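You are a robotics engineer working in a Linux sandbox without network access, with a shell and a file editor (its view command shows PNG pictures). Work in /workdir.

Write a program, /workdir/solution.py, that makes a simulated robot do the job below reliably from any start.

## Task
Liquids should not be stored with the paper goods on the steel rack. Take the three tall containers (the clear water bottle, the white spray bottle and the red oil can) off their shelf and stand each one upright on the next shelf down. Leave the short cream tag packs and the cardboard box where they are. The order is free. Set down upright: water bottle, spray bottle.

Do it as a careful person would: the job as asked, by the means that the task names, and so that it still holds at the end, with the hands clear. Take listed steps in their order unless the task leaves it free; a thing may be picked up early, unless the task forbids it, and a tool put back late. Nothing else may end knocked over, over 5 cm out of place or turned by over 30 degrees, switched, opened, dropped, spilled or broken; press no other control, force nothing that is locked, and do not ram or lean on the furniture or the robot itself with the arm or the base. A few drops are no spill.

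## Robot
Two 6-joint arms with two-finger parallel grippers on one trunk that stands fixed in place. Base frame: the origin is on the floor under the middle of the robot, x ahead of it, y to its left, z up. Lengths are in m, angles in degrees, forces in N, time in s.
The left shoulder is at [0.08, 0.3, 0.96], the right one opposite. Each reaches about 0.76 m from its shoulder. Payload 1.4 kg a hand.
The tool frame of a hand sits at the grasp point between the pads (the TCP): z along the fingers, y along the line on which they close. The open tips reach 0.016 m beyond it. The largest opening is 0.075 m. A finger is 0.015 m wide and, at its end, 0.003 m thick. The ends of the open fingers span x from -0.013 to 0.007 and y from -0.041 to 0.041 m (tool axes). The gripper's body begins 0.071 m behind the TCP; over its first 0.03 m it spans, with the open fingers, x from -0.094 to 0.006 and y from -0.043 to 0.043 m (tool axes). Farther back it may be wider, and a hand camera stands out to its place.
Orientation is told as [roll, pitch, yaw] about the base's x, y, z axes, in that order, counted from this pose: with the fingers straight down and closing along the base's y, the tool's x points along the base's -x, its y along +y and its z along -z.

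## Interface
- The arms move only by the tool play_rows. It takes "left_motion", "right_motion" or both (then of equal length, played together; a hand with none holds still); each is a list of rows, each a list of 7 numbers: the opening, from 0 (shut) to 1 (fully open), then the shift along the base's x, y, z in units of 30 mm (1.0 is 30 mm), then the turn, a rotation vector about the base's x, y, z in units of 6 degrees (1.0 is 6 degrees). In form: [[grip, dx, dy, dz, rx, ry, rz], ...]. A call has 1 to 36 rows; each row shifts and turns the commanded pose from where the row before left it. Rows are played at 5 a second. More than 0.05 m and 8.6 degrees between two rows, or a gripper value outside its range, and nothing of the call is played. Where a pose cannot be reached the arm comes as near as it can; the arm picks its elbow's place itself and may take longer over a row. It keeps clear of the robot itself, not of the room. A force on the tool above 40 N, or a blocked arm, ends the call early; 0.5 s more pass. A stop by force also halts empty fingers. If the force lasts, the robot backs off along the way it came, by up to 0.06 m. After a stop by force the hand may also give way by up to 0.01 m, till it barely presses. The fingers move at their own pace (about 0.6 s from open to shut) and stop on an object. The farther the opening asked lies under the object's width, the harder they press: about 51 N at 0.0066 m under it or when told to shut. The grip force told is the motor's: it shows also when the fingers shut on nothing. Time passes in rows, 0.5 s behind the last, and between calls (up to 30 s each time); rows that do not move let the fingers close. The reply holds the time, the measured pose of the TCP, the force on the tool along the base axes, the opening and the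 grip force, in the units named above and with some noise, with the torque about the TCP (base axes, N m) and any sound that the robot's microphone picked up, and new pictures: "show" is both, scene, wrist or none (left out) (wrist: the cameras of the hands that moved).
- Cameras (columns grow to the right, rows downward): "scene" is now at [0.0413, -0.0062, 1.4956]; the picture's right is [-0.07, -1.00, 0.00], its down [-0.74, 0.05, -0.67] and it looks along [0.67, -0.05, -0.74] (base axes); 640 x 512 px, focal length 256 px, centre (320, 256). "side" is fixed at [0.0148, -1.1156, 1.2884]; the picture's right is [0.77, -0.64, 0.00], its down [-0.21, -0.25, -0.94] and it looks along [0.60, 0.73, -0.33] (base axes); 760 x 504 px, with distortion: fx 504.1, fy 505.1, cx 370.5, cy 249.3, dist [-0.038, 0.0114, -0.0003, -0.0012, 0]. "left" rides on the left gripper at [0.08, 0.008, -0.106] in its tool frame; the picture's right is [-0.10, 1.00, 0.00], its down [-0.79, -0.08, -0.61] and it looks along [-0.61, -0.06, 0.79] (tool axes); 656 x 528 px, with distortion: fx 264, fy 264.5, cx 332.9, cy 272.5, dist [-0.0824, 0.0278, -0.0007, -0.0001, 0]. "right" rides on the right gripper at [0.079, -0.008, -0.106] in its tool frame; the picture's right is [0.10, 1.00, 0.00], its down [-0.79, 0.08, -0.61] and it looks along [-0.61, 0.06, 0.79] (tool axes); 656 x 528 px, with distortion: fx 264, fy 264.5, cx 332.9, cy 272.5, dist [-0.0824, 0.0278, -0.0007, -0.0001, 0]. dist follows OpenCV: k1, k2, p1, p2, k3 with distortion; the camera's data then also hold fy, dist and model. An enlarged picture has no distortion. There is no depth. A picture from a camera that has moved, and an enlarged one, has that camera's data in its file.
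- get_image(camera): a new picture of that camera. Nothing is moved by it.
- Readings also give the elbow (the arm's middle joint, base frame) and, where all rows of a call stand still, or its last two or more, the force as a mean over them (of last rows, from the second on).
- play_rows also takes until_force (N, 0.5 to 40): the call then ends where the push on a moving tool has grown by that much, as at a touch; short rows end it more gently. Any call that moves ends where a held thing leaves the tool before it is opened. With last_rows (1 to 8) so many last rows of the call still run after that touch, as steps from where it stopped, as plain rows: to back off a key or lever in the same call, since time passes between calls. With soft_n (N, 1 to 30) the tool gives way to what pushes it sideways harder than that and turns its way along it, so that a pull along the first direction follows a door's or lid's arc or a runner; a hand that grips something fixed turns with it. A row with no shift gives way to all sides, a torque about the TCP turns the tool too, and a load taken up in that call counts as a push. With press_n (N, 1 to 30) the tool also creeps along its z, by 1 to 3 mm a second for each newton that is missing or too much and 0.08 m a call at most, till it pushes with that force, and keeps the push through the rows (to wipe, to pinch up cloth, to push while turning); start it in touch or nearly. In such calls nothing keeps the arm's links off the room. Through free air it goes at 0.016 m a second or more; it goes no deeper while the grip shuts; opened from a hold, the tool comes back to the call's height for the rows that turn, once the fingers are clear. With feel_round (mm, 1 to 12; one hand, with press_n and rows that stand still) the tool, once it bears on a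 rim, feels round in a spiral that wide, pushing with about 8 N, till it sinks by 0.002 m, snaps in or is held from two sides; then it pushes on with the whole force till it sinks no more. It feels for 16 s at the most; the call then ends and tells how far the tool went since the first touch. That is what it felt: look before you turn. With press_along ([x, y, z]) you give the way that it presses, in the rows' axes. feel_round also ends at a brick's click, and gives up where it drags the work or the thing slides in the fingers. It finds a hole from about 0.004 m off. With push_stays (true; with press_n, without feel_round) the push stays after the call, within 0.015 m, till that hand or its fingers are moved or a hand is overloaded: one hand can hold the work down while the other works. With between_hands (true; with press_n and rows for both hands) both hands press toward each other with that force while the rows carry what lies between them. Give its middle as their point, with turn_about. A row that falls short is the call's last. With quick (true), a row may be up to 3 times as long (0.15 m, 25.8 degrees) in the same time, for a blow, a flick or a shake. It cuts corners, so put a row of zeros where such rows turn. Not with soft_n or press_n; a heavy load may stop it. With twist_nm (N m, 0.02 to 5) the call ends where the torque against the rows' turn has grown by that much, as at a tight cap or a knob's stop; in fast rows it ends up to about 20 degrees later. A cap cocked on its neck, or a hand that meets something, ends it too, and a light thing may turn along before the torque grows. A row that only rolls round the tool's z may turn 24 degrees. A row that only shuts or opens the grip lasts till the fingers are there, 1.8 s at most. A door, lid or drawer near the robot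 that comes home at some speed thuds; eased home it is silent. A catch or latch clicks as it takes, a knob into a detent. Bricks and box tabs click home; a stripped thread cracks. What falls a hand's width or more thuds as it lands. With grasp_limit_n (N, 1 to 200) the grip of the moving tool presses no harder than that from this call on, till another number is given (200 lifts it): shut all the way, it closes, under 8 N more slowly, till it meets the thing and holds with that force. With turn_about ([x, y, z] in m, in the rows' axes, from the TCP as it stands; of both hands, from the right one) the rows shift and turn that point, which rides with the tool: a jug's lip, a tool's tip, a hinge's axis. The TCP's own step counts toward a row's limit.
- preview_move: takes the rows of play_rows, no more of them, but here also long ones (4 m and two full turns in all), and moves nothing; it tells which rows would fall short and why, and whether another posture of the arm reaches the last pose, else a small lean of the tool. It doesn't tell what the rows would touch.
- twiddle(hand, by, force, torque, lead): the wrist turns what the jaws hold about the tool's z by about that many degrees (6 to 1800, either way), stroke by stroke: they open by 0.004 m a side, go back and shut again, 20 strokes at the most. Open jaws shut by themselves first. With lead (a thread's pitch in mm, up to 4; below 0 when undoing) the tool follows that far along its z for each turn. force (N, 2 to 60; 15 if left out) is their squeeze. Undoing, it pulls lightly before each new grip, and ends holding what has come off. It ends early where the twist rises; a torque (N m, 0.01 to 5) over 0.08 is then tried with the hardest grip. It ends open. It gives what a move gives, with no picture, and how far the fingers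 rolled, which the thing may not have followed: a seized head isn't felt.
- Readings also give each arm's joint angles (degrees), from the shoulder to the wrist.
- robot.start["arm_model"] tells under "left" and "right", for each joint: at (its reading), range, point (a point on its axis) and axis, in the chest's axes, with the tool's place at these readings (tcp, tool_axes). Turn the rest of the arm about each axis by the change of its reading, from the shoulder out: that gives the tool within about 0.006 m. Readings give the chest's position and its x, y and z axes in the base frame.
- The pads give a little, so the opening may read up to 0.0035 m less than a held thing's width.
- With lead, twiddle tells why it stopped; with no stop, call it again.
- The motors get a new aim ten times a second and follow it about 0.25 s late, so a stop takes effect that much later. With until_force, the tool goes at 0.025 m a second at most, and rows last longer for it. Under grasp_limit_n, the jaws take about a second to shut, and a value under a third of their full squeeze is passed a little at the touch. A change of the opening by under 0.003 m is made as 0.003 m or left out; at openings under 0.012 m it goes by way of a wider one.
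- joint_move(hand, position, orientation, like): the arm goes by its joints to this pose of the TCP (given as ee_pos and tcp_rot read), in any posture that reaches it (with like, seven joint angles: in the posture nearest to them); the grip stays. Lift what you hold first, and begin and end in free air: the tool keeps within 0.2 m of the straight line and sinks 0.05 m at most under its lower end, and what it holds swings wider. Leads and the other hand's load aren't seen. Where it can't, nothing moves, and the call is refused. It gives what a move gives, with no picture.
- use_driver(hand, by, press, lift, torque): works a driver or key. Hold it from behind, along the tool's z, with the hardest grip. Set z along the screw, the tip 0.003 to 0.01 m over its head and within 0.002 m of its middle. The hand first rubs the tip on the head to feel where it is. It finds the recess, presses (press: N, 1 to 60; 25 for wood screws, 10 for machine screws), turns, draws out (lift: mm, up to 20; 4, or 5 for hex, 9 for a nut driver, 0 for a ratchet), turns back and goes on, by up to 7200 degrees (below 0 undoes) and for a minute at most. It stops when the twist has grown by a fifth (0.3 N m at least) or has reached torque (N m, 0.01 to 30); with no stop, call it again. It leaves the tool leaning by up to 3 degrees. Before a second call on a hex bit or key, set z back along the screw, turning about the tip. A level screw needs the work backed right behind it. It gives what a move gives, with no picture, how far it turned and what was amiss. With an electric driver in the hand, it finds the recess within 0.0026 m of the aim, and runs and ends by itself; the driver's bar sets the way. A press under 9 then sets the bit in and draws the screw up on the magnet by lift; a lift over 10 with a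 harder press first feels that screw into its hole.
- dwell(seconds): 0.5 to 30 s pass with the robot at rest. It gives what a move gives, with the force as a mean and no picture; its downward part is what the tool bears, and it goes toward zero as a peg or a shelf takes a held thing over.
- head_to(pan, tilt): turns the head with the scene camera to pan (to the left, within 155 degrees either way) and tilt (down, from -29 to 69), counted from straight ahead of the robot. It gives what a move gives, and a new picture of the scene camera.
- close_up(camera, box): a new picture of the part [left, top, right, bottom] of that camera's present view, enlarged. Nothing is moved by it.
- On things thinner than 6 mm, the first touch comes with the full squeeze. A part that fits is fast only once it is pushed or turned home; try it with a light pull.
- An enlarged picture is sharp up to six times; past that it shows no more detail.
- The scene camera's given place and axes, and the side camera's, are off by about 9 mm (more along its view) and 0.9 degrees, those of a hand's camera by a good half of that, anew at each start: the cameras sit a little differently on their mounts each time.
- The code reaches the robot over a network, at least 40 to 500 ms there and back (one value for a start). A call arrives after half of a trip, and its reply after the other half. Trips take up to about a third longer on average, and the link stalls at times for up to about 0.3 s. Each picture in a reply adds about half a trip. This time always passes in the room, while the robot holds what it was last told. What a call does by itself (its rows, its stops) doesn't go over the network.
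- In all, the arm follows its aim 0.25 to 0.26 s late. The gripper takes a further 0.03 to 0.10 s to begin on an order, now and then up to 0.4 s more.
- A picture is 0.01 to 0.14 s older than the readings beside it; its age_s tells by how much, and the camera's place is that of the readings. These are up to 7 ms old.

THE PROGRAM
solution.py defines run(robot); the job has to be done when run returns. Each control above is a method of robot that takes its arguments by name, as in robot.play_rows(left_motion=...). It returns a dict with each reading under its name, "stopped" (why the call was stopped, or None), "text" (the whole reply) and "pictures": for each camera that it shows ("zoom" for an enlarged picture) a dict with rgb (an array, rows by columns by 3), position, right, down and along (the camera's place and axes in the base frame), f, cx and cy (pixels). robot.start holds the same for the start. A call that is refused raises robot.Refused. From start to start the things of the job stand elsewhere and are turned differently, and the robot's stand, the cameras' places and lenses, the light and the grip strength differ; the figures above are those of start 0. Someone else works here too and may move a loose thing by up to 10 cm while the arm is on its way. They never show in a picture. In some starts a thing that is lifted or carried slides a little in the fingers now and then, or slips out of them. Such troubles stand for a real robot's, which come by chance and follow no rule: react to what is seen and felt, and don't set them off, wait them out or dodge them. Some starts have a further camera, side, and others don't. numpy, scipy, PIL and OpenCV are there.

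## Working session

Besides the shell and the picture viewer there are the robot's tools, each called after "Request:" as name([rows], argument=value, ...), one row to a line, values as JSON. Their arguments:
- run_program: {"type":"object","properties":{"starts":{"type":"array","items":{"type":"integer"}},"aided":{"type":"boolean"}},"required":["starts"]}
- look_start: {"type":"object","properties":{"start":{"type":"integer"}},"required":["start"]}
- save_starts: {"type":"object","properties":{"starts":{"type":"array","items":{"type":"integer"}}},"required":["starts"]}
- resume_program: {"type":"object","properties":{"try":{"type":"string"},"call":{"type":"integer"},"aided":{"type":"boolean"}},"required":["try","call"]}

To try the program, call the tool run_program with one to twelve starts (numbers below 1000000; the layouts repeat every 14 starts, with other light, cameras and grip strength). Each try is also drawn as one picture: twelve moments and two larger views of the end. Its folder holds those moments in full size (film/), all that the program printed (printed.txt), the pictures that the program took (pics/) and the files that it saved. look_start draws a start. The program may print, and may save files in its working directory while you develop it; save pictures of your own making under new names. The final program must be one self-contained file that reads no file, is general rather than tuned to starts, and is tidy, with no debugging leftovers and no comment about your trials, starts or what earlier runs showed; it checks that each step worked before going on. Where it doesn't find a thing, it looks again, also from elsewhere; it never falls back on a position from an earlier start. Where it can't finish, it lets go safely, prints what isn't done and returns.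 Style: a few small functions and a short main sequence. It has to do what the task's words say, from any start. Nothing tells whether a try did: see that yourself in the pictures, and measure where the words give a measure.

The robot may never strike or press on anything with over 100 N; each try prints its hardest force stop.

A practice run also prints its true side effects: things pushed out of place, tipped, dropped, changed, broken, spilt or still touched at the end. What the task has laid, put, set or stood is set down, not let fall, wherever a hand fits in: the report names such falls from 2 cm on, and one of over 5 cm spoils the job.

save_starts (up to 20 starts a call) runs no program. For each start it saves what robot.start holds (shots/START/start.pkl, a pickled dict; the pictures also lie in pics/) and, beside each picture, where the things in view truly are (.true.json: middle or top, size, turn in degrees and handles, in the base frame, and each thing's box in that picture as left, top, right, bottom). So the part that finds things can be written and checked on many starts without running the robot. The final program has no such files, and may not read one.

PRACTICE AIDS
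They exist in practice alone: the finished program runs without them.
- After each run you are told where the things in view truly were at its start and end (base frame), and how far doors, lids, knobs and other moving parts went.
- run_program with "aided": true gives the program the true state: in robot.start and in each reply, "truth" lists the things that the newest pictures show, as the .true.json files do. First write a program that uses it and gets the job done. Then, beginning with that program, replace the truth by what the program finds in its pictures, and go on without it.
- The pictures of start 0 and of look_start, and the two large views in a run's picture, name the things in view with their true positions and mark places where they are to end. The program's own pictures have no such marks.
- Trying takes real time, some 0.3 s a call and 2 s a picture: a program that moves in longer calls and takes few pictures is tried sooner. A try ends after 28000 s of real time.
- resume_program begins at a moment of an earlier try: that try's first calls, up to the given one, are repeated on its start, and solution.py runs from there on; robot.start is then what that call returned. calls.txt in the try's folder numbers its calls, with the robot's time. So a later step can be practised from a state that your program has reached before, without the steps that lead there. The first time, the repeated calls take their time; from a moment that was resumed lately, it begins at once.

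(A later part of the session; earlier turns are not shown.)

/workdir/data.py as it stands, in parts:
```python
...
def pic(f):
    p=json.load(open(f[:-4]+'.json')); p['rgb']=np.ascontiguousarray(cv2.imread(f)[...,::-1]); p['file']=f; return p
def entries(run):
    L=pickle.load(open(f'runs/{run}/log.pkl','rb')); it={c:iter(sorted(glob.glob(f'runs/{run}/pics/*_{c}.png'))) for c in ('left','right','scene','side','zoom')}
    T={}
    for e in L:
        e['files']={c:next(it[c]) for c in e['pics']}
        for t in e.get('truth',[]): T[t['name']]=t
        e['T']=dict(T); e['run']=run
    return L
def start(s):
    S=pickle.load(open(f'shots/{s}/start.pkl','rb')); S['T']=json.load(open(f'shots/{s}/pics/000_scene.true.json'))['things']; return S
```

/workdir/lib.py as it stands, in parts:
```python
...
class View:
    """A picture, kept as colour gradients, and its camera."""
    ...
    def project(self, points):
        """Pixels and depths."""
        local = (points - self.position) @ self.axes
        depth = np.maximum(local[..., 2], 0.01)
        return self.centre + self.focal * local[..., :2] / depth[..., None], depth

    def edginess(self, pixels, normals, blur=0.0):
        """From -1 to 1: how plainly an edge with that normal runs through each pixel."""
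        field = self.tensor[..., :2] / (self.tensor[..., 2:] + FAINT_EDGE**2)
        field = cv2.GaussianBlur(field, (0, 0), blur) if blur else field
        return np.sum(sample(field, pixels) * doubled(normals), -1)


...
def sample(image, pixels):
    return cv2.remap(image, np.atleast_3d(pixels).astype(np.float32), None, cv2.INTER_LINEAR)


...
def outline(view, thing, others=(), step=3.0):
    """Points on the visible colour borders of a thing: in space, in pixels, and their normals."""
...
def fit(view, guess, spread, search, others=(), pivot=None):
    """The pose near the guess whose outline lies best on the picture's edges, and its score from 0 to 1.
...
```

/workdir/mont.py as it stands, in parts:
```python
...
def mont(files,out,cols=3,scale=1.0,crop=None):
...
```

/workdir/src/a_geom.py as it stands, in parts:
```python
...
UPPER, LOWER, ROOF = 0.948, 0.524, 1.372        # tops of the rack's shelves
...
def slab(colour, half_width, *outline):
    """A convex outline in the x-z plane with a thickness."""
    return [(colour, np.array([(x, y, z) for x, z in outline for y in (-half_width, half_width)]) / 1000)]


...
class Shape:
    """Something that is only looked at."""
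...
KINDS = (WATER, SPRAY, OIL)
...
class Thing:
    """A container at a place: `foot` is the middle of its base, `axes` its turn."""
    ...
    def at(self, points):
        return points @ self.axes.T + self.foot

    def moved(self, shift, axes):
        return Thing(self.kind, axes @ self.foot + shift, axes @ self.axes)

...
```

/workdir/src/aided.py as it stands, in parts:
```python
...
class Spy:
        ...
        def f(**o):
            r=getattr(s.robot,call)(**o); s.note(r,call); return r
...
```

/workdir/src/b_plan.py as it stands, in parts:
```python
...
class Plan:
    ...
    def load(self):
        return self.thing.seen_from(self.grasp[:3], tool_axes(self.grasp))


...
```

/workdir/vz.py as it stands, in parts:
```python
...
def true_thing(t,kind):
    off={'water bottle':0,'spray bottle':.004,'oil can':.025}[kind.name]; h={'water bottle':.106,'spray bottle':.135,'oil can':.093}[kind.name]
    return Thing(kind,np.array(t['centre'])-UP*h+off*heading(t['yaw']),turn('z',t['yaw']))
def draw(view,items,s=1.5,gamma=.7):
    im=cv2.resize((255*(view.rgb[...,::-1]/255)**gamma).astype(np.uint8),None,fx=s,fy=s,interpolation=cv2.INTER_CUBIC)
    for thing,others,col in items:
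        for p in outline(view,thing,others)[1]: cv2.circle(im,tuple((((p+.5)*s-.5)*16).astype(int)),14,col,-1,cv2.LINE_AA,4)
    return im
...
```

```bash
cd /workdir && cat data.py vz.py v1.py v4.py t2.py mont.py v3.py
```

```text
import pickle,glob,json,cv2,numpy as np,os
def pic(f):
    p=json.load(open(f[:-4]+'.json')); p['rgb']=np.ascontiguousarray(cv2.imread(f)[...,::-1]); p['file']=f; return p
def entries(run):
    L=pickle.load(open(f'runs/{run}/log.pkl','rb')); it={c:iter(sorted(glob.glob(f'runs/{run}/pics/*_{c}.png'))) for c in ('left','right','scene','side','zoom')}
    T={}
    for e in L:
        e['files']={c:next(it[c]) for c in e['pics']}
        for t in e.get('truth',[]): T[t['name']]=t
        e['T']=dict(T); e['run']=run
    return L
def start(s):
    S=pickle.load(open(f'shots/{s}/start.pkl','rb')); S['T']=json.load(open(f'shots/{s}/pics/000_scene.true.json'))['things']; return S
from lib import *
from data import *
from mont import mont
np.set_printoptions(linewidth=250,precision=3,suppress=True)
def true_thing(t,kind):
    off={'water bottle':0,'spray bottle':.004,'oil can':.025}[kind.name]; h={'water bottle':.106,'spray bottle':.135,'oil can':.093}[kind.name]
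    return Thing(kind,np.array(t['centre'])-UP*h+off*heading(t['yaw']),turn('z',t['yaw']))
def draw(view,items,s=1.5,gamma=.7):
    im=cv2.resize((255*(view.rgb[...,::-1]/255)**gamma).astype(np.uint8),None,fx=s,fy=s,interpolation=cv2.INTER_CUBIC)
    for thing,others,col in items:
        for p in outline(view,thing,others)[1]: cv2.circle(im,tuple((((p+.5)*s-.5)*16).astype(int)),14,col,-1,cv2.LINE_AA,4)
    return im
from types import SimpleNamespace as NS
def tool_of(e,side):
    return np.array(e[side+'_ee_pos']),turn('xyz',e[side+'_tcp_rot'])@np.diag([-1.,1,-1])
def tool_view(e,side,p=None):
    v=View(p or pic(e['files'][side])); P,A=tool_of(e,side)
    v.position,v.axes=(v.position-P)@A,A.T@v.axes
    return v
def shape(pieces): return Thing(NS(pieces=pieces,balance=np.zeros(3)),np.zeros(3),np.eye(3))
HID=shape(slab('black',90,(7,-62),(7,-140),(-20,-140),(-20,-73)))
def calibrated(e0,side):
    v=tool_view(e0,side); t,sc=fit(v,shape(fingers(e0[side+'_width'])),np.array([.005,.005,.005,.5,.5,.5]),30,[HID],v.position)
    return (v.position-t.foot)@t.axes,t.axes.T@v.axes,sc
def hand_view(e,side,cal):
    v=View(pic(e['files'][side])); v.position,v.axes=cal[side][:2]; return v
KN={k.name:k for k in KINDS}
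from vz import *
import time
ims=[]
for r in ('017_start0','018_start1','018_start3','018_start4','018_start5'):
    e=entries(r)[4]; v=View(pic(e['files']['zoom'])); T=[true_thing(e['T'][k.name],k) for k in KINDS]; it=[]
    for t in T:
        o=[x for x in T if x is not t]; t0=time.time()
        f,sc=fit(v,t,np.array([.03,.03,1e-4,.01,.01,10]),20,o)
        print(r,t.kind.name,(f.foot-t.foot)*1e3,'%.1f sc %.2f %.2fs'%(f.yaw-t.yaw,sc,time.time()-t0)); it.append((f,o,(0,255,0)))
    ims.append(draw(v,it,2)[40:780,200:1100])
mont(ims[:4],'v/a.png',2,.9)
from vz import *
import sys,time
ims=[]
for r in sys.argv[1:]:
    L=entries(r); cal={s:calibrated(L[0],s) for s in SIDE}; print(r,[(c[0]*1e3,round(c[2],2)) for c in cal.values()])
    for e in L:
        if e['tag'] not in('standoff','near','at','shut','halt','landed','open','away'): continue
        sd=e['side']; v=hand_view(e,sd,cal); P,A=tool_of(e,sd); k=KN[e['name']]
        T={n:true_thing(e['T'][n],KN[n]).seen_from(P,A) for n in KN}; tr=T.pop(k.name)
        g=tr if e['tag'] in('standoff','away') else last.seen_from(P,A) if e['tag'] in('near','at') else load
        o=[shape(fingers(e[sd+'_width'])),HID,*T.values()]
        t0=time.time(); f,sc=fit(v,g,np.array([.015,.015,.015,4,4,8]),40 if e['tag'] in('standoff','away') else 24,o)
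        load=f; last=f.moved(P,A)
        # error of the thing as seen against truth, in the heading frame, at the grasp height
        H=turn('z',e['pose'][3]).T@A; q=np.array([0,0,e['pose'][2]-e['T'][k.name]['foot_top_z'][0]])
        print(' %-6s %-8s sc %.2f n%4d'%(k.name[:5],e['tag'],sc,len(outline(v,f,o)[0])),(H@(f.at(q)-tr.at(q))*1e3).round(1),(H@Rotation.from_matrix(f.axes@tr.axes.T).as_rotvec(degrees=True)).round(1),'tilt',e['T'][k.name]['tilt'],'in tool',(f.at(k.balance)*1e3).round(0))
        if e['tag'] in('standoff','at','halt','open'): ims.append(draw(v,[(f,o,(0,255,0))],1,.6)[:400,100:560])
mont(ims[:12],'v/a.png',4,.95)
mont(ims[12:24] or ims,'v/b.png',4,.95)
from lib import *
import json,time,sys
np.set_printoptions(linewidth=250,precision=3,suppress=True)
for st in map(int,sys.argv[1:]):
    front,mid,things,cl=from_truth(json.load(open(f'shots/{st}/pics/000_scene.true.json'))['things'])
    t0=time.time(); F=surroundings(front,mid,cl); print('start',st)
    for _ in range(3):
        t0=time.time()
        rooms={s:Room(s,front,F,tuple(things)) for s in SIDE}
        p=best_plan(rooms,[t for t in things if t.foot[2]>.9])
        if p is None: print('   NONE',[(t.kind.name,t.foot,round(t.yaw)) for t in things if t.foot[2]>.9]); break
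        room=rooms[p.side]; o=room.without(p.thing.kind)
        held=p.load
        P=resample(p.carry,.008); cc=o.clearance(P,held)
        end=shifted(p.carry[-1],-UP*HOVER)
        w=free_way(room,rest_pose(p.side),backed(p.grasp,STAND_OFF))
        things=list(o.things)+[held.moved(end[:3],tool_axes(end))]
        room2=Room(p.side,front,F,tuple(things))
        w2=free_way(room2,withdrawn(end),rest_pose(p.side))
        g=lambda r,w:-1 if w is None else r.clearance(resample(w,.008)).min()*1000
        print('  %-12s %-5s cost %.1f z%.3f'%(p.thing.kind.name,p.side,p.cost,p.grip.point[1]),p.grasp[[0,1,3,4,5]],'gap %.0f carry %.0f'%(1000*o.clearance(p.grasp[None])[0],1000*cc.min()),'spare %.0f'%Arm(p.side,P).spare(held).min(),'tilt %.0f'%np.ptp(p.carry[:,4]),'droop',Arm(p.side,p.carry[2:4]).droop(held).round(1),"legs %.2f %.2f"%(span(np.diff(p.carry[:3],axis=0)).sum(),span(np.diff(p.carry[2:],axis=0)).sum()),'->',end[[0,1,3]],'ways %.0f %.0f'%(g(room,w),g(room2,w2)),'%.1fs'%(time.time()-t0))
import sys,cv2,numpy as np
def mont(files,out,cols=3,scale=1.0,crop=None):
    ims=[]
    for f in files:
        im=cv2.imread(f) if isinstance(f,str) else f
        if crop: im=im[crop[1]:crop[3],crop[0]:crop[2]]
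        ims.append(cv2.resize(im,None,fx=scale,fy=scale,interpolation=cv2.INTER_CUBIC if scale>1 else cv2.INTER_AREA))
    h=max(i.shape[0] for i in ims);w=max(i.shape[1] for i in ims)
    rows=(len(ims)+cols-1)//cols
    M=np.zeros((rows*h,cols*w,3),np.uint8)
    for k,i in enumerate(ims): M[k//cols*h:k//cols*h+i.shape[0],k%cols*w:k%cols*w+i.shape[1]]=i
    cv2.imwrite(out,M)
if __name__=='__main__':
    mont(sys.argv[4:],sys.argv[1],int(sys.argv[2]),float(sys.argv[3]))
from vz import *
Z=np.array([16,8,-6,-21,-37,-53,-66.])
def fingers(th,o):
    far,yin,yout=th
    secs=[np.array([(x,y,z) for x in (7,f) for y in (a,b)])/1000+(0,o/2,0) for z,f,a,b in zip(Z,far,yin,yout)]
    return shape([('black',np.vstack(p)*(1,s,1)) for s in (1,-1) for p in zip(secs,secs[1:])])
palm=shape(slab('black',90,(7,-62),(7,-94),(-20,-94),(-20,-73)))
th=np.array([[3,-8,-20,-33,-50,-63,-74],[0,0,0,0,0,0,0],[1.5,4.5,7,12.4,19.4,25.6,25]],float)
D=[]
for s in range(34):
    S=start(s)
    for sd in SIDE: D.append((tool_view(S,sd,S['pictures'][sd]),S[sd+'_width'],(s,sd)))
for r in ('017_start0','018_start1','018_start3','018_start4','018_start5'):
    for e in entries(r):
        if e['tag'] in('standoff','away') and e[e['side']+'_width']<.06: D.append((tool_view(e,e['side']),e[e['side']+'_width'],(r,e['side'])))
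SP=np.array([.005,.005,.005,.5,.5,.5])
for it in range(5):
    R=[fit(v,fingers(th,o),SP,30,[palm],v.position) for v,o,_ in D]
    sc=np.array([r[1] for r in R]); good=sc>np.percentile(sc,20)
    tips=np.array([r[0].foot for r in R]); print('it',it,'score',np.percentile(sc,[0,10,50,90]),'mean',tips[good].mean(0)*1e3,'sd',tips[good].std(0)*1e3,'rot',np.mean([Rotation.from_matrix(r[0].axes).as_rotvec(degrees=True) for r,g in zip(R,good) if g],0))
    A=[];b=[]
    for (v,o,_),(t,s_),g in zip(D,R,good):
        if not g: continue
        t=replace(t,foot=t.foot-.7*tips[good].mean(0)); pts,px,nr=outline(v,t,[palm]); loc=(pts-t.foot)@t.axes
        offs=np.arange(-5,5.1,.25); T=sample(v.tensor,px[:,None]+offs[:,None]*nr[:,None]); ac=np.sum(T[...,:2]*doubled(nr)[:,None],-1)
        k=np.argmax(ac*np.exp(-.5*(offs/3)**2),1); ok=(ac[np.arange(len(k)),k]>.05**2)&(np.abs(nr[:,0])>.35)
        z=loc[:,2]*1e3; W=np.array([np.interp(-z,-Z,np.eye(len(Z))[i]) for i in range(len(Z))]).T
        M=np.einsum('ni,nij->nj',nr,motions(v,t,pts,v.position))/1e3; sg=np.sign(loc[:,1])
        inner=np.abs(loc[:,1])*1e3-o*500<W@(th[1]+th[2])/2; far=loc[:,0]*1e3<3
        J=np.c_[W*(M[:,0]*far)[:,None],W*(M[:,1]*sg*inner)[:,None],W*(M[:,1]*sg*~inner)[:,None]]
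        w=3 if o<.06 else 1
        A.append(w*J[ok]); b.append(w*offs[k][ok])
    A=np.vstack(A);b=np.concatenate(b)
    d=least_squares(lambda d:np.r_[A@d-b,d*np.repeat([.3,8,.3],len(Z))],np.zeros(3*len(Z)),loss='soft_l1',f_scale=.5).x
    th=th+d.reshape(3,-1); print(th.round(1))
ims=[draw(D[i][0],[(R[i][0],[palm],(0,255,0))],2,.5)[380:850,200:1150] for i in (*np.argsort(sc)[:3],len(D)-1,len(D)-4,10)]
mont(ims,'v/a.png',2,.9)
```

```bash
cd /workdir && python - <<'E'
from vz import *
ims=[]
for r in ('017_start0','018_start3'):
    e=entries(r)[4]; e3=entries(r)[3]
    ims+= [cv2.imread(e3['files']['scene']),cv2.imread(e['files']['zoom'])]
    print({k:v for k,v in json.load(open(e['files']['zoom'][:-4]+'.json')).items()})
    print({k:v for k,v in json.load(open(e3['files']['scene'][:-4]+'.json')).items()})
mont(ims,'v/a.png',2,1.2)
E
ls runs; cat runs/018_start3/calls.txt | head -20
```

```text
{'position': [0.0435, 0.0, 1.4985], 'right': [0.0001, -1.0, 0.0], 'down': [-0.7189, -0.0001, -0.6951], 'along': [0.6951, 0.0001, -0.7189], 'f': 513.1, 'cx': 320.0, 'cy': 332.0, 'age_s': 0.035}
{'position': [0.0435, 0.0, 1.4985], 'right': [0.0001, -1.0, 0.0], 'down': [-0.719, 0.0, -0.6951], 'along': [0.6951, 0.0, -0.719], 'f': 256.5, 'cx': 320.0, 'cy': 256.0, 'age_s': 0.019}
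{'position': [0.0433, 0.0, 1.4983], 'right': [0.0005, -1.0, 0.0], 'down': [-0.72, -0.0004, -0.6939], 'along': [0.6939, 0.0003, -0.7201], 'f': 487.1, 'cx': 320.0, 'cy': 332.0, 'age_s': 0.037}
{'position': [0.0433, 0.0, 1.4983], 'right': [0.0006, -1.0, 0.0], 'down': [-0.72, -0.0004, -0.694], 'along': [0.694, 0.0004, -0.72], 'f': 243.6, 'cx': 320.0, 'cy': 256.0, 'age_s': 0.041}
002_start1
003_start4
004_start1
004_start12
004_start4
005_start4
005_start5
006_start5
007_start5
008_start5
009_start5
010_start5
011_start5
012_start5
013_start5
014_start5
016_start0
016_start1
017_start0
017_start1
018_start1
018_start3
018_start4
018_start5
1 2.7 s play_rows
2 5.5 s play_rows
3 6.9 s head_to
4 7.2 s close_up
5 16.8 s play_rows
6 19.0 s play_rows
7 21.2 s play_rows
8 23.3 s play_rows
9 28.3 s play_rows
10 36.0 s play_rows
11 37.4 s play_rows
12 39.0 s play_rows
13 40.6 s play_rows
14 44.1 s play_rows
15 49.0 s play_rows
16 50.3 s head_to
17 50.6 s close_up
18 60.3 s play_rows
19 62.5 s play_rows
20 64.8 s play_rows
```

View /workdir/v/a.png

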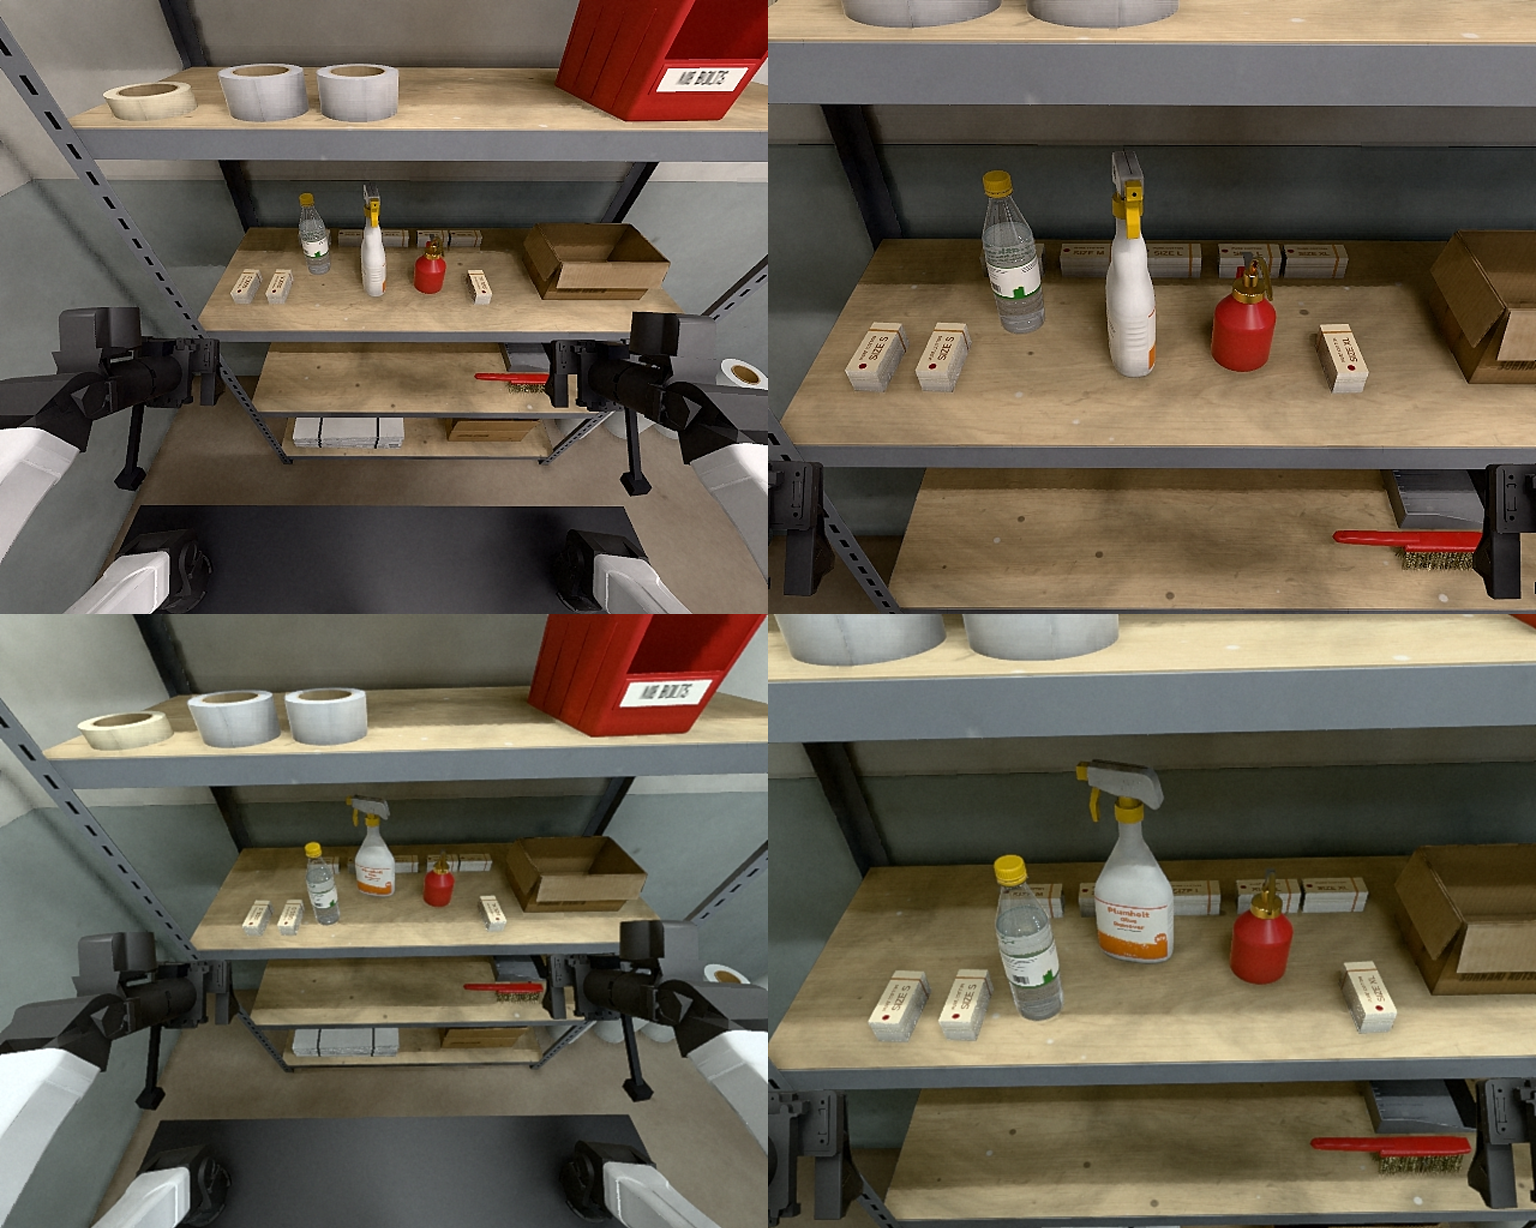

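```bash
cd /workdir && python - <<'E'
from vz import *
S=start(0)
for t in S['T']: print({k:v for k,v in t.items() if k not in('box',)})
for s in range(14):
    S=start(s); print(s,[ (t['top'],t['yaw']) for t in S['T'] if t['name']=='fourth rack shelf'],S['head pan, tilt'])
v=View(pic(entries('017_start0')[3]['files']['scene']))
cv2.imwrite('v/a.png',cv2.resize(v.rgb[:420,:,::-1],None,fx=2.5,fy=2.5,interpolation=cv2.INTER_CUBIC))
E
```

```text
{'name': 'water bottle', 'centre': [0.72, 0.18, 1.054], 'size': [0.064, 0.064, 0.213], 'yaw': 107.0, 'tilt': 0, 'foot_top_z': [0.948, 1.161]}
{'name': 'fourth rack shelf', 'top': [0.715, -0.15, 0.524], 'size': [1.116, 0.426], 'yaw': -90.0}
{'name': 'spray bottle', 'centre': [0.652, 0.025, 1.083], 'size': [0.111, 0.058, 0.27], 'yaw': 9.0, 'tilt': 0, 'foot_top_z': [0.948, 1.218]}
{'name': 'oil can', 'centre': [0.626, -0.12, 1.041], 'size': [0.186, 0.078, 0.186], 'yaw': 0.0, 'tilt': 0, 'foot_top_z': [0.948, 1.134], 'handles': [[0.717, -0.12, 1.008]]}
{'name': 'small tag pack', 'centre': [0.626, 0.265, 0.966], 'size': [0.092, 0.039, 0.036], 'yaw': -3.0, 'tilt': 0, 'foot_top_z': [0.948, 0.984]}
{'name': 'small tag pack', 'centre': [0.626, 0.35, 0.966], 'size': [0.092, 0.039, 0.036], 'yaw': -4.0, 'tilt': 0, 'foot_top_z': [0.948, 0.984]}
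{'name': 'extra large tag pack', 'centre': [0.626, -0.245, 0.966], 'size': [0.092, 0.039, 0.036], 'yaw': 3.0, 'tilt': 0, 'foot_top_z': [0.948, 0.984]}
0 [([0.715, -0.15, 0.524], -90.0)] [-4.0, 47.8]
1 [([0.715, -0.15, 0.524], -90.0)] [-2.7, 43.0]
2 [([0.715, -0.15, 0.524], -90.0)] [13.4, 37.8]
3 [([0.715, -0.1, 0.524], -90.0)] [15.8, 38.0]
4 [([0.715, -0.15, 0.524], -90.0)] [1.8, 47.9]
5 [([0.715, -0.15, 0.524], -90.0)] [-9.5, 43.6]
6 [([0.715, -0.15, 0.524], -90.0)] [-1.5, 43.8]
7 [([0.715, -0.15, 0.524], -90.0)] [17.1, 41.5]
8 [([0.715, -0.2, 0.524], -90.0)] [-1.8, 43.0]
9 [([0.715, -0.2, 0.524], -90.0)] [4.0, 42.0]
10 [([0.715, -0.1, 0.524], -90.0)] [24.4, 42.8]
11 [([0.715, -0.2, 0.524], -90.0)] [-15.8, 51.5]
12 [([0.715, -0.1, 0.524], -90.0)] [-1.9, 50.9]
13 [([0.715, -0.15, 0.524], -90.0)] [-3.3, 38.6]
```

View /workdir/v/a.png

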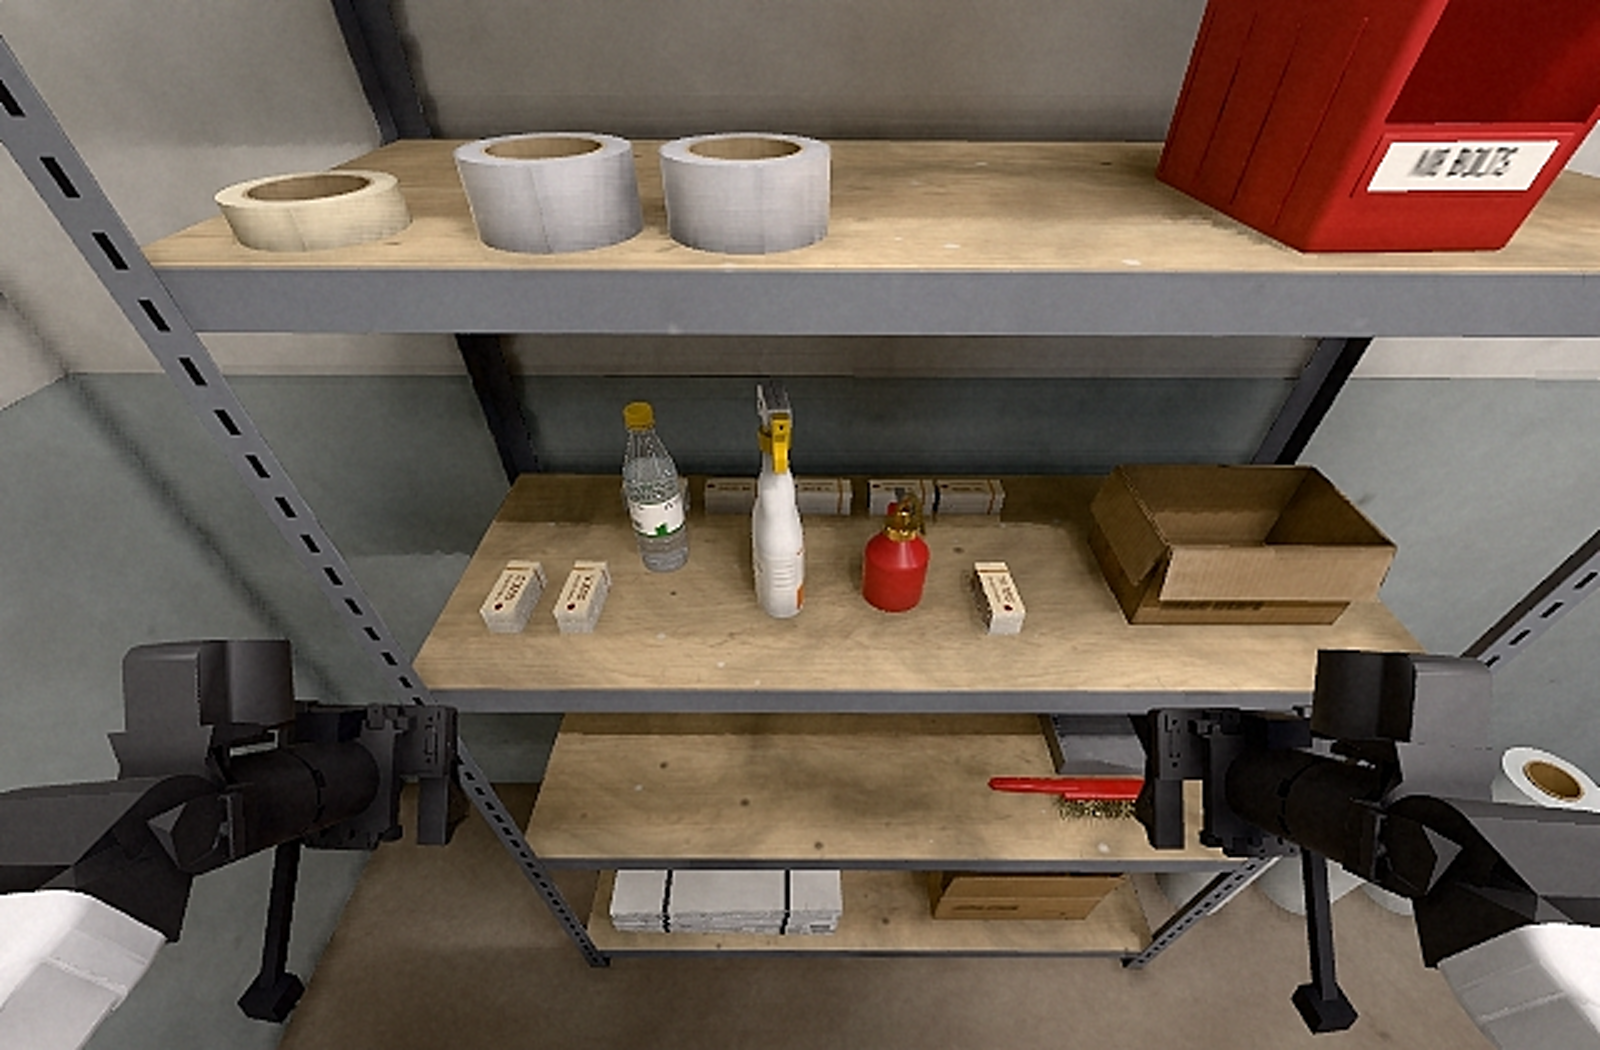

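```bash
cd /workdir && cat > w1.py <<'E'
from vz import *
import time
def rack(back=431,half=558,beam=45,pin=560,pout=600,fx=0):
    P=[]
    for top in (100,524,948,1372):
        P+=slab('wood',half,(2,top),(back,top))+slab('steel',half,(0,top),(0,top-beam))
    for s in (1,-1):
        P+=[('steel',np.array([(fx,s*y,z) for y in (pin,pout) for z in (0,1500)])/1000)]
    return Shape(P)
def scan(view,thing,shifts,blur):
    points,_,normals=outline(view,thing,step=6)
    return view.edginess(view.project(points+shifts[:,None])[0],normals,blur).mean(1)
def find(v,R):
    g=Thing(R,np.array([.5,0,0]),np.eye(3))
    for reach,blur in ((.3,2.5),(.1,2.)):
        sh=np.array(list(product(np.arange(-.4*reach,.4*reach,.008),np.arange(-reach,reach,.01),[0])))
        g=g.moved(sh[np.argmax(scan(v,g,sh,blur))],np.eye(3))
    return g,*fit(v,g,np.array([.02,.02,.01,.9,.9,.9]),6,(),v.position)
if __name__=='__main__':
    R=rack(); ims=[]; out=[]
    for s in range(34):
        S=start(s); v=View(S['pictures']['scene']); t0=time.time(); g,f,sc=find(v,R)
        mid=[t for t in S['T'] if t['name']=='fourth rack shelf'][0]['top'][1]
        cam=(v.position-f.foot)@f.axes   # camera in rack axes
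        e=np.r_[(v.position-cam-[.495,mid,0])*1e3,Rotation.from_matrix(f.axes).as_rotvec(degrees=True)]; out.append(e)
        print(s,g.foot[:2],mid,e.round(1),'%.2f %.2fs f%d'%(sc,time.time()-t0,v.focal[0]))
        ims.append(draw(v,[(f,(),(0,255,0))],1.3,1))
    print(np.mean(out,0),np.std(out,0)); mont([ims[i] for i in (0,3,10,11)],'v/a.png',2,1)
E
python w1.py
```

```text
0 [ 0.5  -0.15] -0.15 [-0.9  2.9 -6.7  0.1 -0.5 -0.1] 0.53 0.36s f256
1 [ 0.508 -0.15 ] -0.15 [-2.8  3.1  0.5 -0.3 -0.5  0.3] 0.53 0.31s f330
2 [ 0.5  -0.16] -0.15 [-6.3  5.  -9.3 -0.  -0.9 -1. ] 0.59 0.22s f281
3 [ 0.5  -0.12] -0.1 [-14.4  -4.   -4.   -1.   -1.    0.1] 0.63 0.21s f243
4 [ 0.484 -0.15 ] -0.15 [-3.2  1.4 -3.6  0.4  0.1 -0.6] 0.56 0.24s f323
5 [ 0.492 -0.14 ] -0.15 [-1.1  0.2 -3.6 -0.  -0.   0.2] 0.53 0.21s f255
6 [ 0.492 -0.18 ] -0.15 [-11.8  -2.7  -4.3  -0.9  -0.3  -0.4] 0.56 0.27s f296
7 [ 0.492 -0.17 ] -0.15 [-13.8   2.9  10.6  -0.4  -0.1   0. ] 0.59 0.23s f253
8 [ 0.484 -0.2  ] -0.2 [-13.1  -1.3  -3.9   0.8  -0.4  -0.6] 0.57 0.28s f325
9 [ 0.468 -0.2  ] -0.2 [-19.5   7.1   2.9  -0.    0.7  -0.2] 0.56 0.24s f288
10 [ 0.484 -0.11 ] -0.1 [-11.4   2.   -8.9  -0.5  -0.5  -0.4] 0.63 0.23s f243
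11 [ 0.508 -0.19 ] -0.2 [20.5 13.3 17.5 -0.5  0.7  0.1] 0.41 0.24s f286
12 [ 0.492 -0.09 ] -0.1 [-13.    2.2   3.3   0.2   0.    0.2] 0.52 0.25s f239
13 [ 0.532 -0.11 ] -0.15 [-9.8 -6.6 11.3 -0.2 -0.2  0.2] 0.57 0.22s f240
14 [ 0.492 -0.13 ] -0.15 [-12.5  10.    0.6   0.5  -0.3   0.1] 0.55 0.22s f244
15 [ 0.5  -0.13] -0.15 [-1.8 11.7 -4.7  0.2 -0.4  0.3] 0.53 0.32s f291
16 [ 0.476 -0.14 ] -0.15 [-8.9 13.6  0.9 -0.1  0.7  0. ] 0.56 0.22s f264
17 [ 0.492 -0.09 ] -0.1 [-3.5  9.3 -1.2  0.  -0.1  0. ] 0.54 0.23s f278
18 [ 0.508 -0.14 ] -0.15 [ 5.  -0.3 -6.2  0.1 -0.6  0.6] 0.54 0.25s f262
19 [ 0.476 -0.13 ] -0.15 [ -5.7  22.4 -14.9  -0.1   0.   -0.6] 0.52 0.22s f238
20 [ 0.516 -0.14 ] -0.15 [16.2  9.6 -3.4  0.1 -0.4 -0.3] 0.57 0.23s f274
21 [ 0.5  -0.18] -0.15 [-2.1  5.4  5.3  0.8 -0.2 -1.6] 0.59 0.25s f303
22 [ 0.492 -0.19 ] -0.2 [-7.5  1.5 -4.1  0.4 -0.5  0.2] 0.53 0.37s f320
23 [ 0.508 -0.2  ] -0.2 [-4.9  4.5  1.8 -0.6 -0.5  0.2] 0.57 0.23s f259
24 [ 0.492 -0.11 ] -0.1 [-10.6  11.4   8.9   0.9   0.1  -0.7] 0.55 0.23s f263
25 [ 0.484 -0.19 ] -0.2 [ 1.   6.   0.9 -0.1  0.9  0.3] 0.51 0.20s f240
26 [ 0.5  -0.11] -0.1 [  1.3   2.9 -14.3  -0.2  -0.5  -0.6] 0.57 0.23s f305
27 [ 0.556 -0.07 ] -0.15 [45.1 25.5 -6.3  0.7 -1.   2.6] 0.37 0.22s f253
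28 [ 0.508 -0.17 ] -0.15 [ 6.3  5.7  0.7 -0.9 -0.2 -0.1] 0.52 0.26s f306
29 [ 0.492 -0.16 ] -0.15 [-1.9  2.1 -4.9 -0.4  0.  -0.3] 0.57 0.23s f284
30 [ 0.508 -0.17 ] -0.15 [-4.7 -0.1 -0.9  0.2 -1.  -1.2] 0.62 0.31s f250
31 [ 0.508 -0.07 ] -0.1 [ 8.9 10.4  1.7  0.7  0.2  0.7] 0.57 0.24s f276
32 [ 0.5  -0.15] -0.15 [ 2.6  1.7 -7.6  0.  -0.5 -0.3] 0.56 0.33s f331
33 [ 0.492 -0.15 ] -0.15 [-15.4  -2.4   1.3   0.3  -0.6  -0.4] 0.56 0.25s f322
[-2.761  5.184 -1.312  0.007 -0.227 -0.087] [12.009  6.813  6.749  0.474  0.481  0.677]
```

View /workdir/v/a.png

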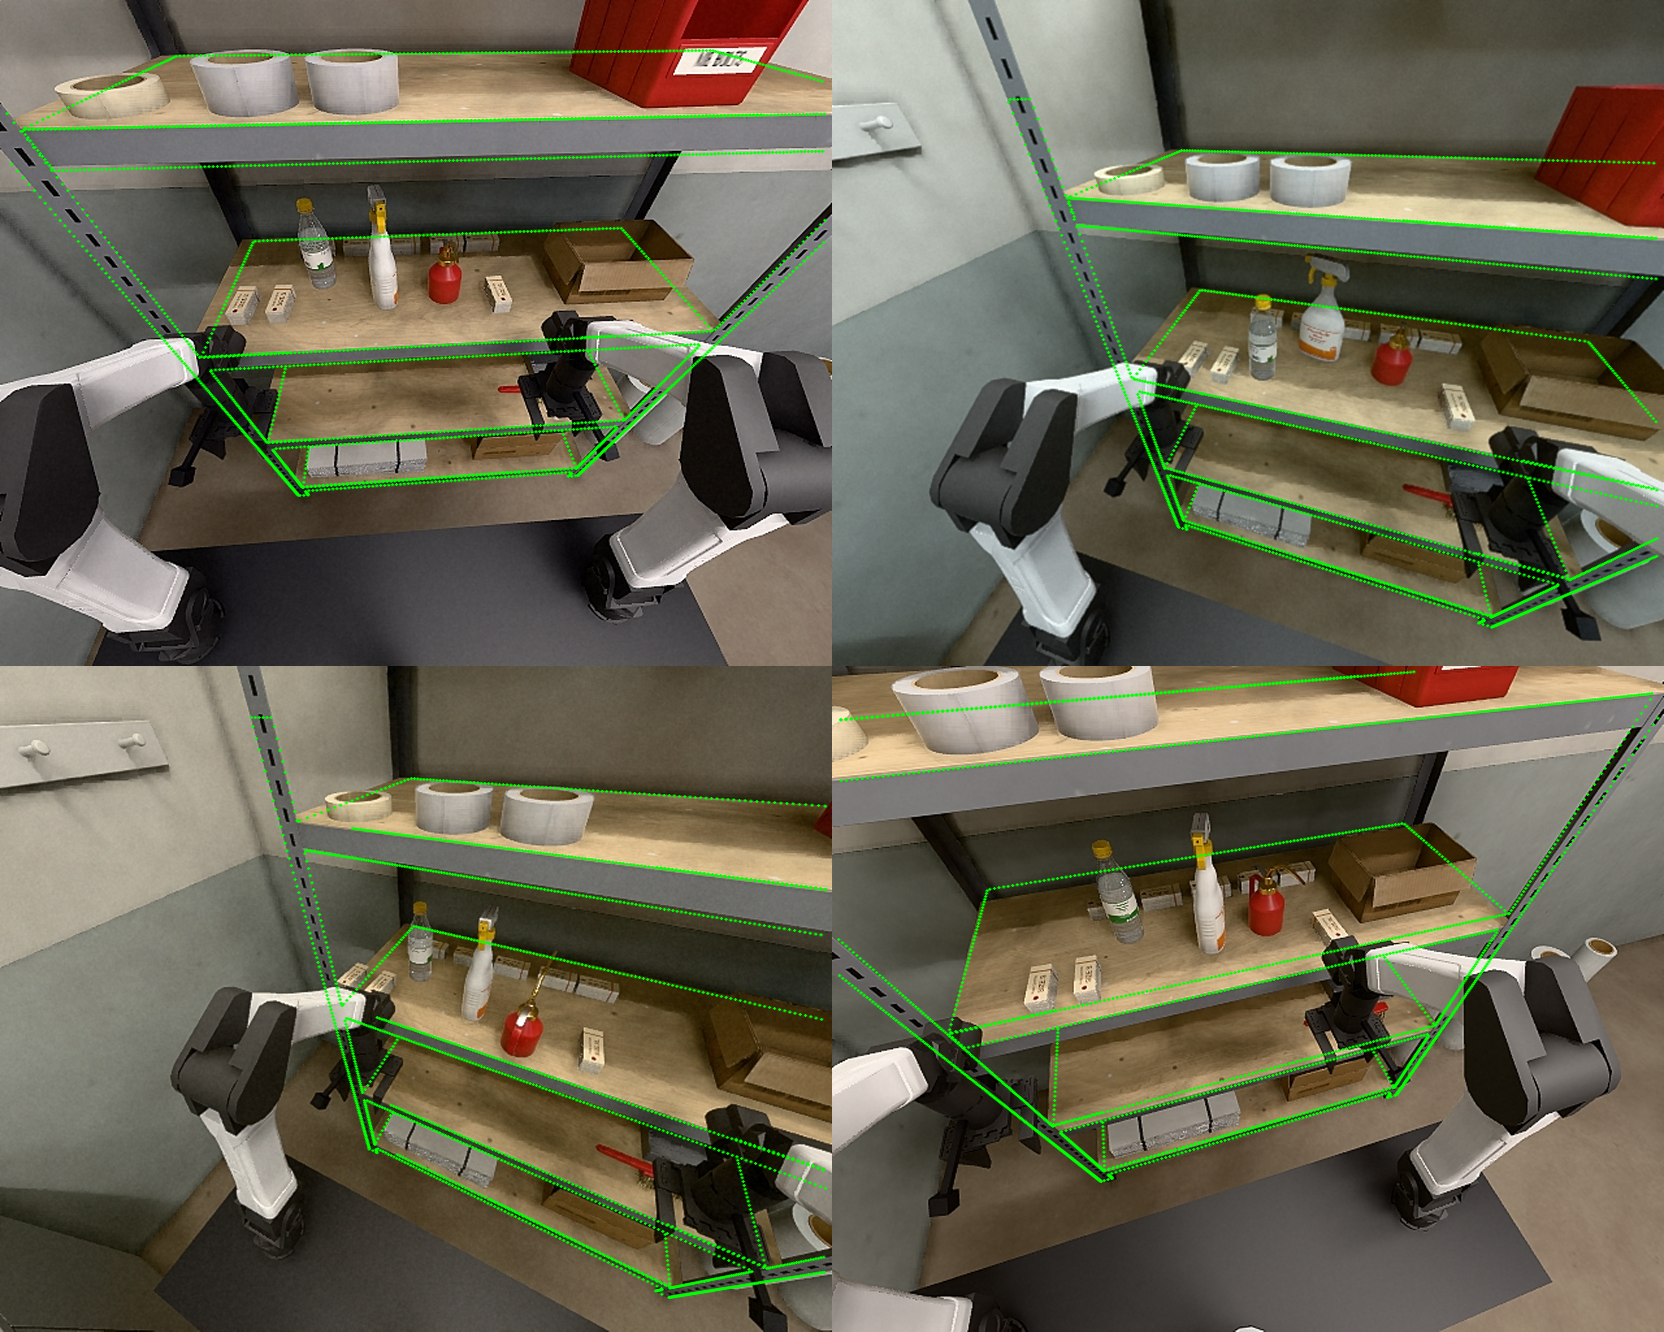

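```bash
cd /workdir && cat > w2.py <<'E'
from vz import *
import time
def rack(back=431,half=558,beam=45,pin=560,pout=600,fx=0,low=100,wx=2,lip=0):
    P=[]
    for top in (low,524,948,1372):
        P+=slab('wood',half,(wx,top),(back,top))+slab('steel',pin,(0,top-lip),(0,top-beam))
    for s in (1,-1):
        P+=[('steel',np.array([(fx,s*y,z) for y in (pin,pout) for z in (0,1500)])/1000)]
    return Shape(P)
D=[]
for s in (0,1,2,3,4,6,7,8,9,10,12,21,30,32):
    S=start(s); D.append((View(S['pictures']['scene']),[t for t in S['T'] if t['name']=='fourth rack shelf'][0]['top'][1]))
from w1 import find
G=[find(v,rack())[1] for v,_ in D]
P=dict(back=431,half=558,beam=45,pin=560,pout=600,fx=0,low=100,wx=2)
def ev(P,keep=False):
    R=rack(**P); r=[fit(v,replace(g,kind=R),np.array([.02,.02,.01,.9,.9,.9]),2,(),v.position) for (v,_),g in zip(D,G)]
    if keep: G[:]=[x[0] for x in r]
    return np.mean([x[1] for x in r])
for it in range(2):
    for k in P:
        st=(4,2)[it]*(2 if k in('back','low') else 1)*(.5 if k in('beam','wx') else 1)
        vals=P[k]+st*np.arange(-2,3); sc=[ev({**P,k:x}) for x in vals]; P[k]=vals[np.argmax(sc)]; ev(P,True); print(k,P[k],np.round(sc,3))
print(np.mean([v.position-(v.position-f.foot)@f.axes-[.495,m,0] for (v,m),f in zip(D,G)],0)*1e3)
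E
python w2.py
```

```text
back 447 [0.547 0.562 0.576 0.582 0.583]
half 562 [0.581 0.581 0.583 0.583 0.582]
beam 41.0 [0.651 0.621 0.583 0.571 0.563]
pin 564 [0.615 0.631 0.649 0.652 0.646]
pout 604 [0.622 0.639 0.651 0.652 0.64 ]
fx 0 [0.609 0.634 0.652 0.647 0.626]
low 100 [0.648 0.652 0.652 0.647 0.635]
wx -2.0 [0.655 0.654 0.652 0.651 0.643]
back 455 [0.651 0.653 0.655 0.656 0.656]
half 564 [0.655 0.656 0.656 0.657 0.656]
beam 40.0 [0.656 0.658 0.657 0.65  0.634]
pin 566 [0.646 0.654 0.658 0.658 0.656]
pout 604 [0.651 0.656 0.658 0.656 0.651]
fx 2 [0.638 0.651 0.658 0.659 0.656]
low 100 [0.657 0.659 0.659 0.658 0.656]
wx -1.0 [0.655 0.658 0.659 0.659 0.659]
[-6.955 -1.304 -1.857]
```

```bash
cd /workdir && cat > w3.py <<'E'
from vz import *
from collections import defaultdict
from w2b import rack
from w1 import find
C=defaultdict(list)
for s in range(34):
    S=start(s); v=View(S['pictures']['scene']); T={t['name']:t for t in S['T']}
    for n,p in (('wood',(.55,-.35,UPPER)),('woodlow',(.6,0,LOWER)),('beam',(.49,-.1,ROOF-.02))):
        px=v.project(np.array([[p]]))[0]
        if 5<px[0,0,1]: C[n].append(sample(cv2.blur(v.colour,(7,7)),px)[0,0])
    for k in KINDS:
        if k.name not in T: continue
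        f,sc=fit(v,true_thing(T[k.name],k),np.array([.03,.03,1e-4,.01,.01,10]),10)
        for i,(c,P) in enumerate(k.pieces):
            C[k.name,i,c].append(sample(v.colour,v.project(f.at(P.mean(0))[None,None])[0])[0,0])
for k,c in C.items(): print(k,*[np.percentile(np.array(c)[:,j],[5,50,95]).round(2) for j in range(3)])
E
sed -n '1,/^    return Shape/p' w2.py | sed 's/def rack.*/def rack(back=450,half=564,beam=41,pin=565,pout=603,fx=0,low=100,wx=0,lip=0):/' > w2b.py; python w3.py
```

```text
wood [3.52 4.76 5.16] [0.07 0.14 0.18] [0.13 0.25 0.34]
woodlow [4.34 4.56 4.73] [0.11 0.17 0.21] [0.3  0.37 0.46]
beam [4.7  4.91 5.07] [-0.06  0.01  0.07] [-0.05  0.    0.09]
('water bottle', 0, 'clear') [4.57 4.79 4.97] [0.   0.06 0.1 ] [0.05 0.1  0.17]
('water bottle', 1, 'clear') [4.37 4.74 5.09] [-0.39 -0.01  0.06] [0.08 0.21 0.61]
('water bottle', 2, 'green') [4.95 5.35 5.5 ] [-0.01  0.04  0.09] [0.03 0.09 0.14]
('water bottle', 3, 'white') [4.67 5.04 5.25] [-0.07 -0.01  0.07] [0.05 0.12 0.23]
('water bottle', 4, 'green') [4.66 5.06 5.24] [-0.04  0.01  0.07] [0.03 0.09 0.14]
('water bottle', 5, 'clear') [4.54 4.8  5.  ] [-0.03  0.03  0.07] [0.05 0.12 0.19]
('water bottle', 6, 'clear') [4.09 4.54 4.84] [-0.01  0.08  0.18] [0.09 0.22 0.35]
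('water bottle', 7, 'clear') [4.15 4.55 4.86] [0.16 0.24 0.27] [0.74 1.41 1.89]
('water bottle', 8, 'yellow') [3.98 4.45 4.98] [0.17 0.24 0.3 ] [1.   1.67 2.11]
('spray bottle', 0, 'white') [4.47 5.2  5.37] [0.01 0.06 0.5 ] [0.05 0.1  1.06]
('spray bottle', 1, 'white') [5.03 5.24 5.44] [-0.01  0.05  0.17] [0.03 0.08 0.16]
('spray bottle', 2, 'white') [5.12 5.37 5.47] [-0.02  0.03  0.07] [0.01 0.06 0.11]
('spray bottle', 3, 'white') [5.05 5.31 5.46] [-0.02  0.03  0.07] [0.02 0.06 0.12]
('spray bottle', 4, 'white') [4.84 5.31 5.44] [-0.02  0.03  0.12] [0.01 0.07 0.18]
('spray bottle', 5, 'white') [4.63 5.03 5.33] [-0.01  0.05  0.22] [0.02 0.09 1.07]
('spray bottle', 6, 'white') [4.4  4.86 5.18] [0.07 0.16 0.25] [0.18 0.53 1.46]
('spray bottle', 7, 'yellow') [3.87 4.3  5.34] [0.03 0.25 0.29] [0.09 1.54 2.11]
('spray bottle', 8, 'yellow') [4.36 4.8  5.34] [-0.    0.07  0.22] [0.06 0.14 1.08]
('spray bottle', 9, 'white') [4.16 4.72 5.31] [-0.02  0.05  0.09] [0.03 0.09 0.16]
('spray bottle', 10, 'white') [4.38 4.9  5.38] [-0.03  0.04  0.08] [0.03 0.08 0.16]
('spray bottle', 11, 'yellow') [4.07 4.28 4.82] [0.06 0.23 0.27] [0.12 1.36 1.92]
('spray bottle', 12, 'yellow') [4.18 4.44 5.01] [0.03 0.21 0.27] [0.07 1.53 2.19]
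('spray bottle', 13, 'yellow') [4.15 4.4  5.  ] [0.09 0.24 0.29] [0.29 1.54 1.99]
('oil can', 0, 'red') [3.66 4.12 4.36] [1.2  1.29 1.52] [0.23 0.39 0.56]
('oil can', 1, 'red') [3.58 4.23 4.54] [0.89 1.12 1.45] [0.05 0.19 0.4 ]
('oil can', 2, 'red') [3.81 4.14 4.58] [0.33 0.58 0.73] [0.17 0.83 1.19]
('oil can', 3, 'brass') [3.64 3.98 4.62] [0.23 0.38 0.51] [0.4  1.15 1.35]
('oil can', 4, 'brass') [3.7  3.9  4.32] [0.27 0.38 0.45] [0.44 1.1  1.32]
('oil can', 5, 'brass') [4.09 4.41 4.81] [0.14 0.25 0.37] [0.29 0.64 1.05]
('oil can', 6, 'brass') [3.78 4.35 4.68] [0.16 0.3  0.5 ] [0.51 0.67 1.  ]
('oil can', 7, 'brass') [3.91 4.44 5.12] [0.08 0.19 0.28] [0.24 0.46 0.88]
('oil can', 8, 'brass') [3.9  4.25 4.77] [0.13 0.21 0.28] [0.38 0.62 0.94]
('oil can', 9, 'brass') [3.75 4.04 4.84] [0.18 0.24 0.3 ] [0.49 0.81 1.07]
('oil can', 10, 'brass') [3.83 4.1  5.11] [0.08 0.21 0.33] [0.18 0.7  1.12]
('oil can', 11, 'steel') [3.8  4.05 4.39] [0.16 0.23 0.32] [0.22 0.44 0.8 ]
('oil can', 12, 'steel') [3.74 4.09 5.15] [0.02 0.13 0.23] [0.07 0.31 0.47]
('oil can', 13, 'steel') [3.77 4.24 5.56] [0.   0.14 0.23] [0.02 0.23 0.52]
('oil can', 14, 'red') [3.49 3.98 5.36] [0.09 0.44 1.32] [0.01 0.61 1.06]
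('oil can', 15, 'red') [3.72 4.34 5.06] [0.27 0.57 1.  ] [0.04 0.29 0.88]
('oil can', 16, 'red') [3.58 4.02 4.35] [0.31 0.83 1.48] [0.2  0.41 0.93]
('oil can', 17, 'red') [3.62 3.87 4.09] [0.33 0.9  1.47] [0.38 0.69 1.44]
('oil can', 18, 'red') [3.6  4.07 4.66] [0.52 0.95 1.34] [0.29 0.52 0.8 ]
('oil can', 19, 'red') [3.81 4.07 4.56] [0.72 1.09 1.35] [0.07 0.44 0.64]
```

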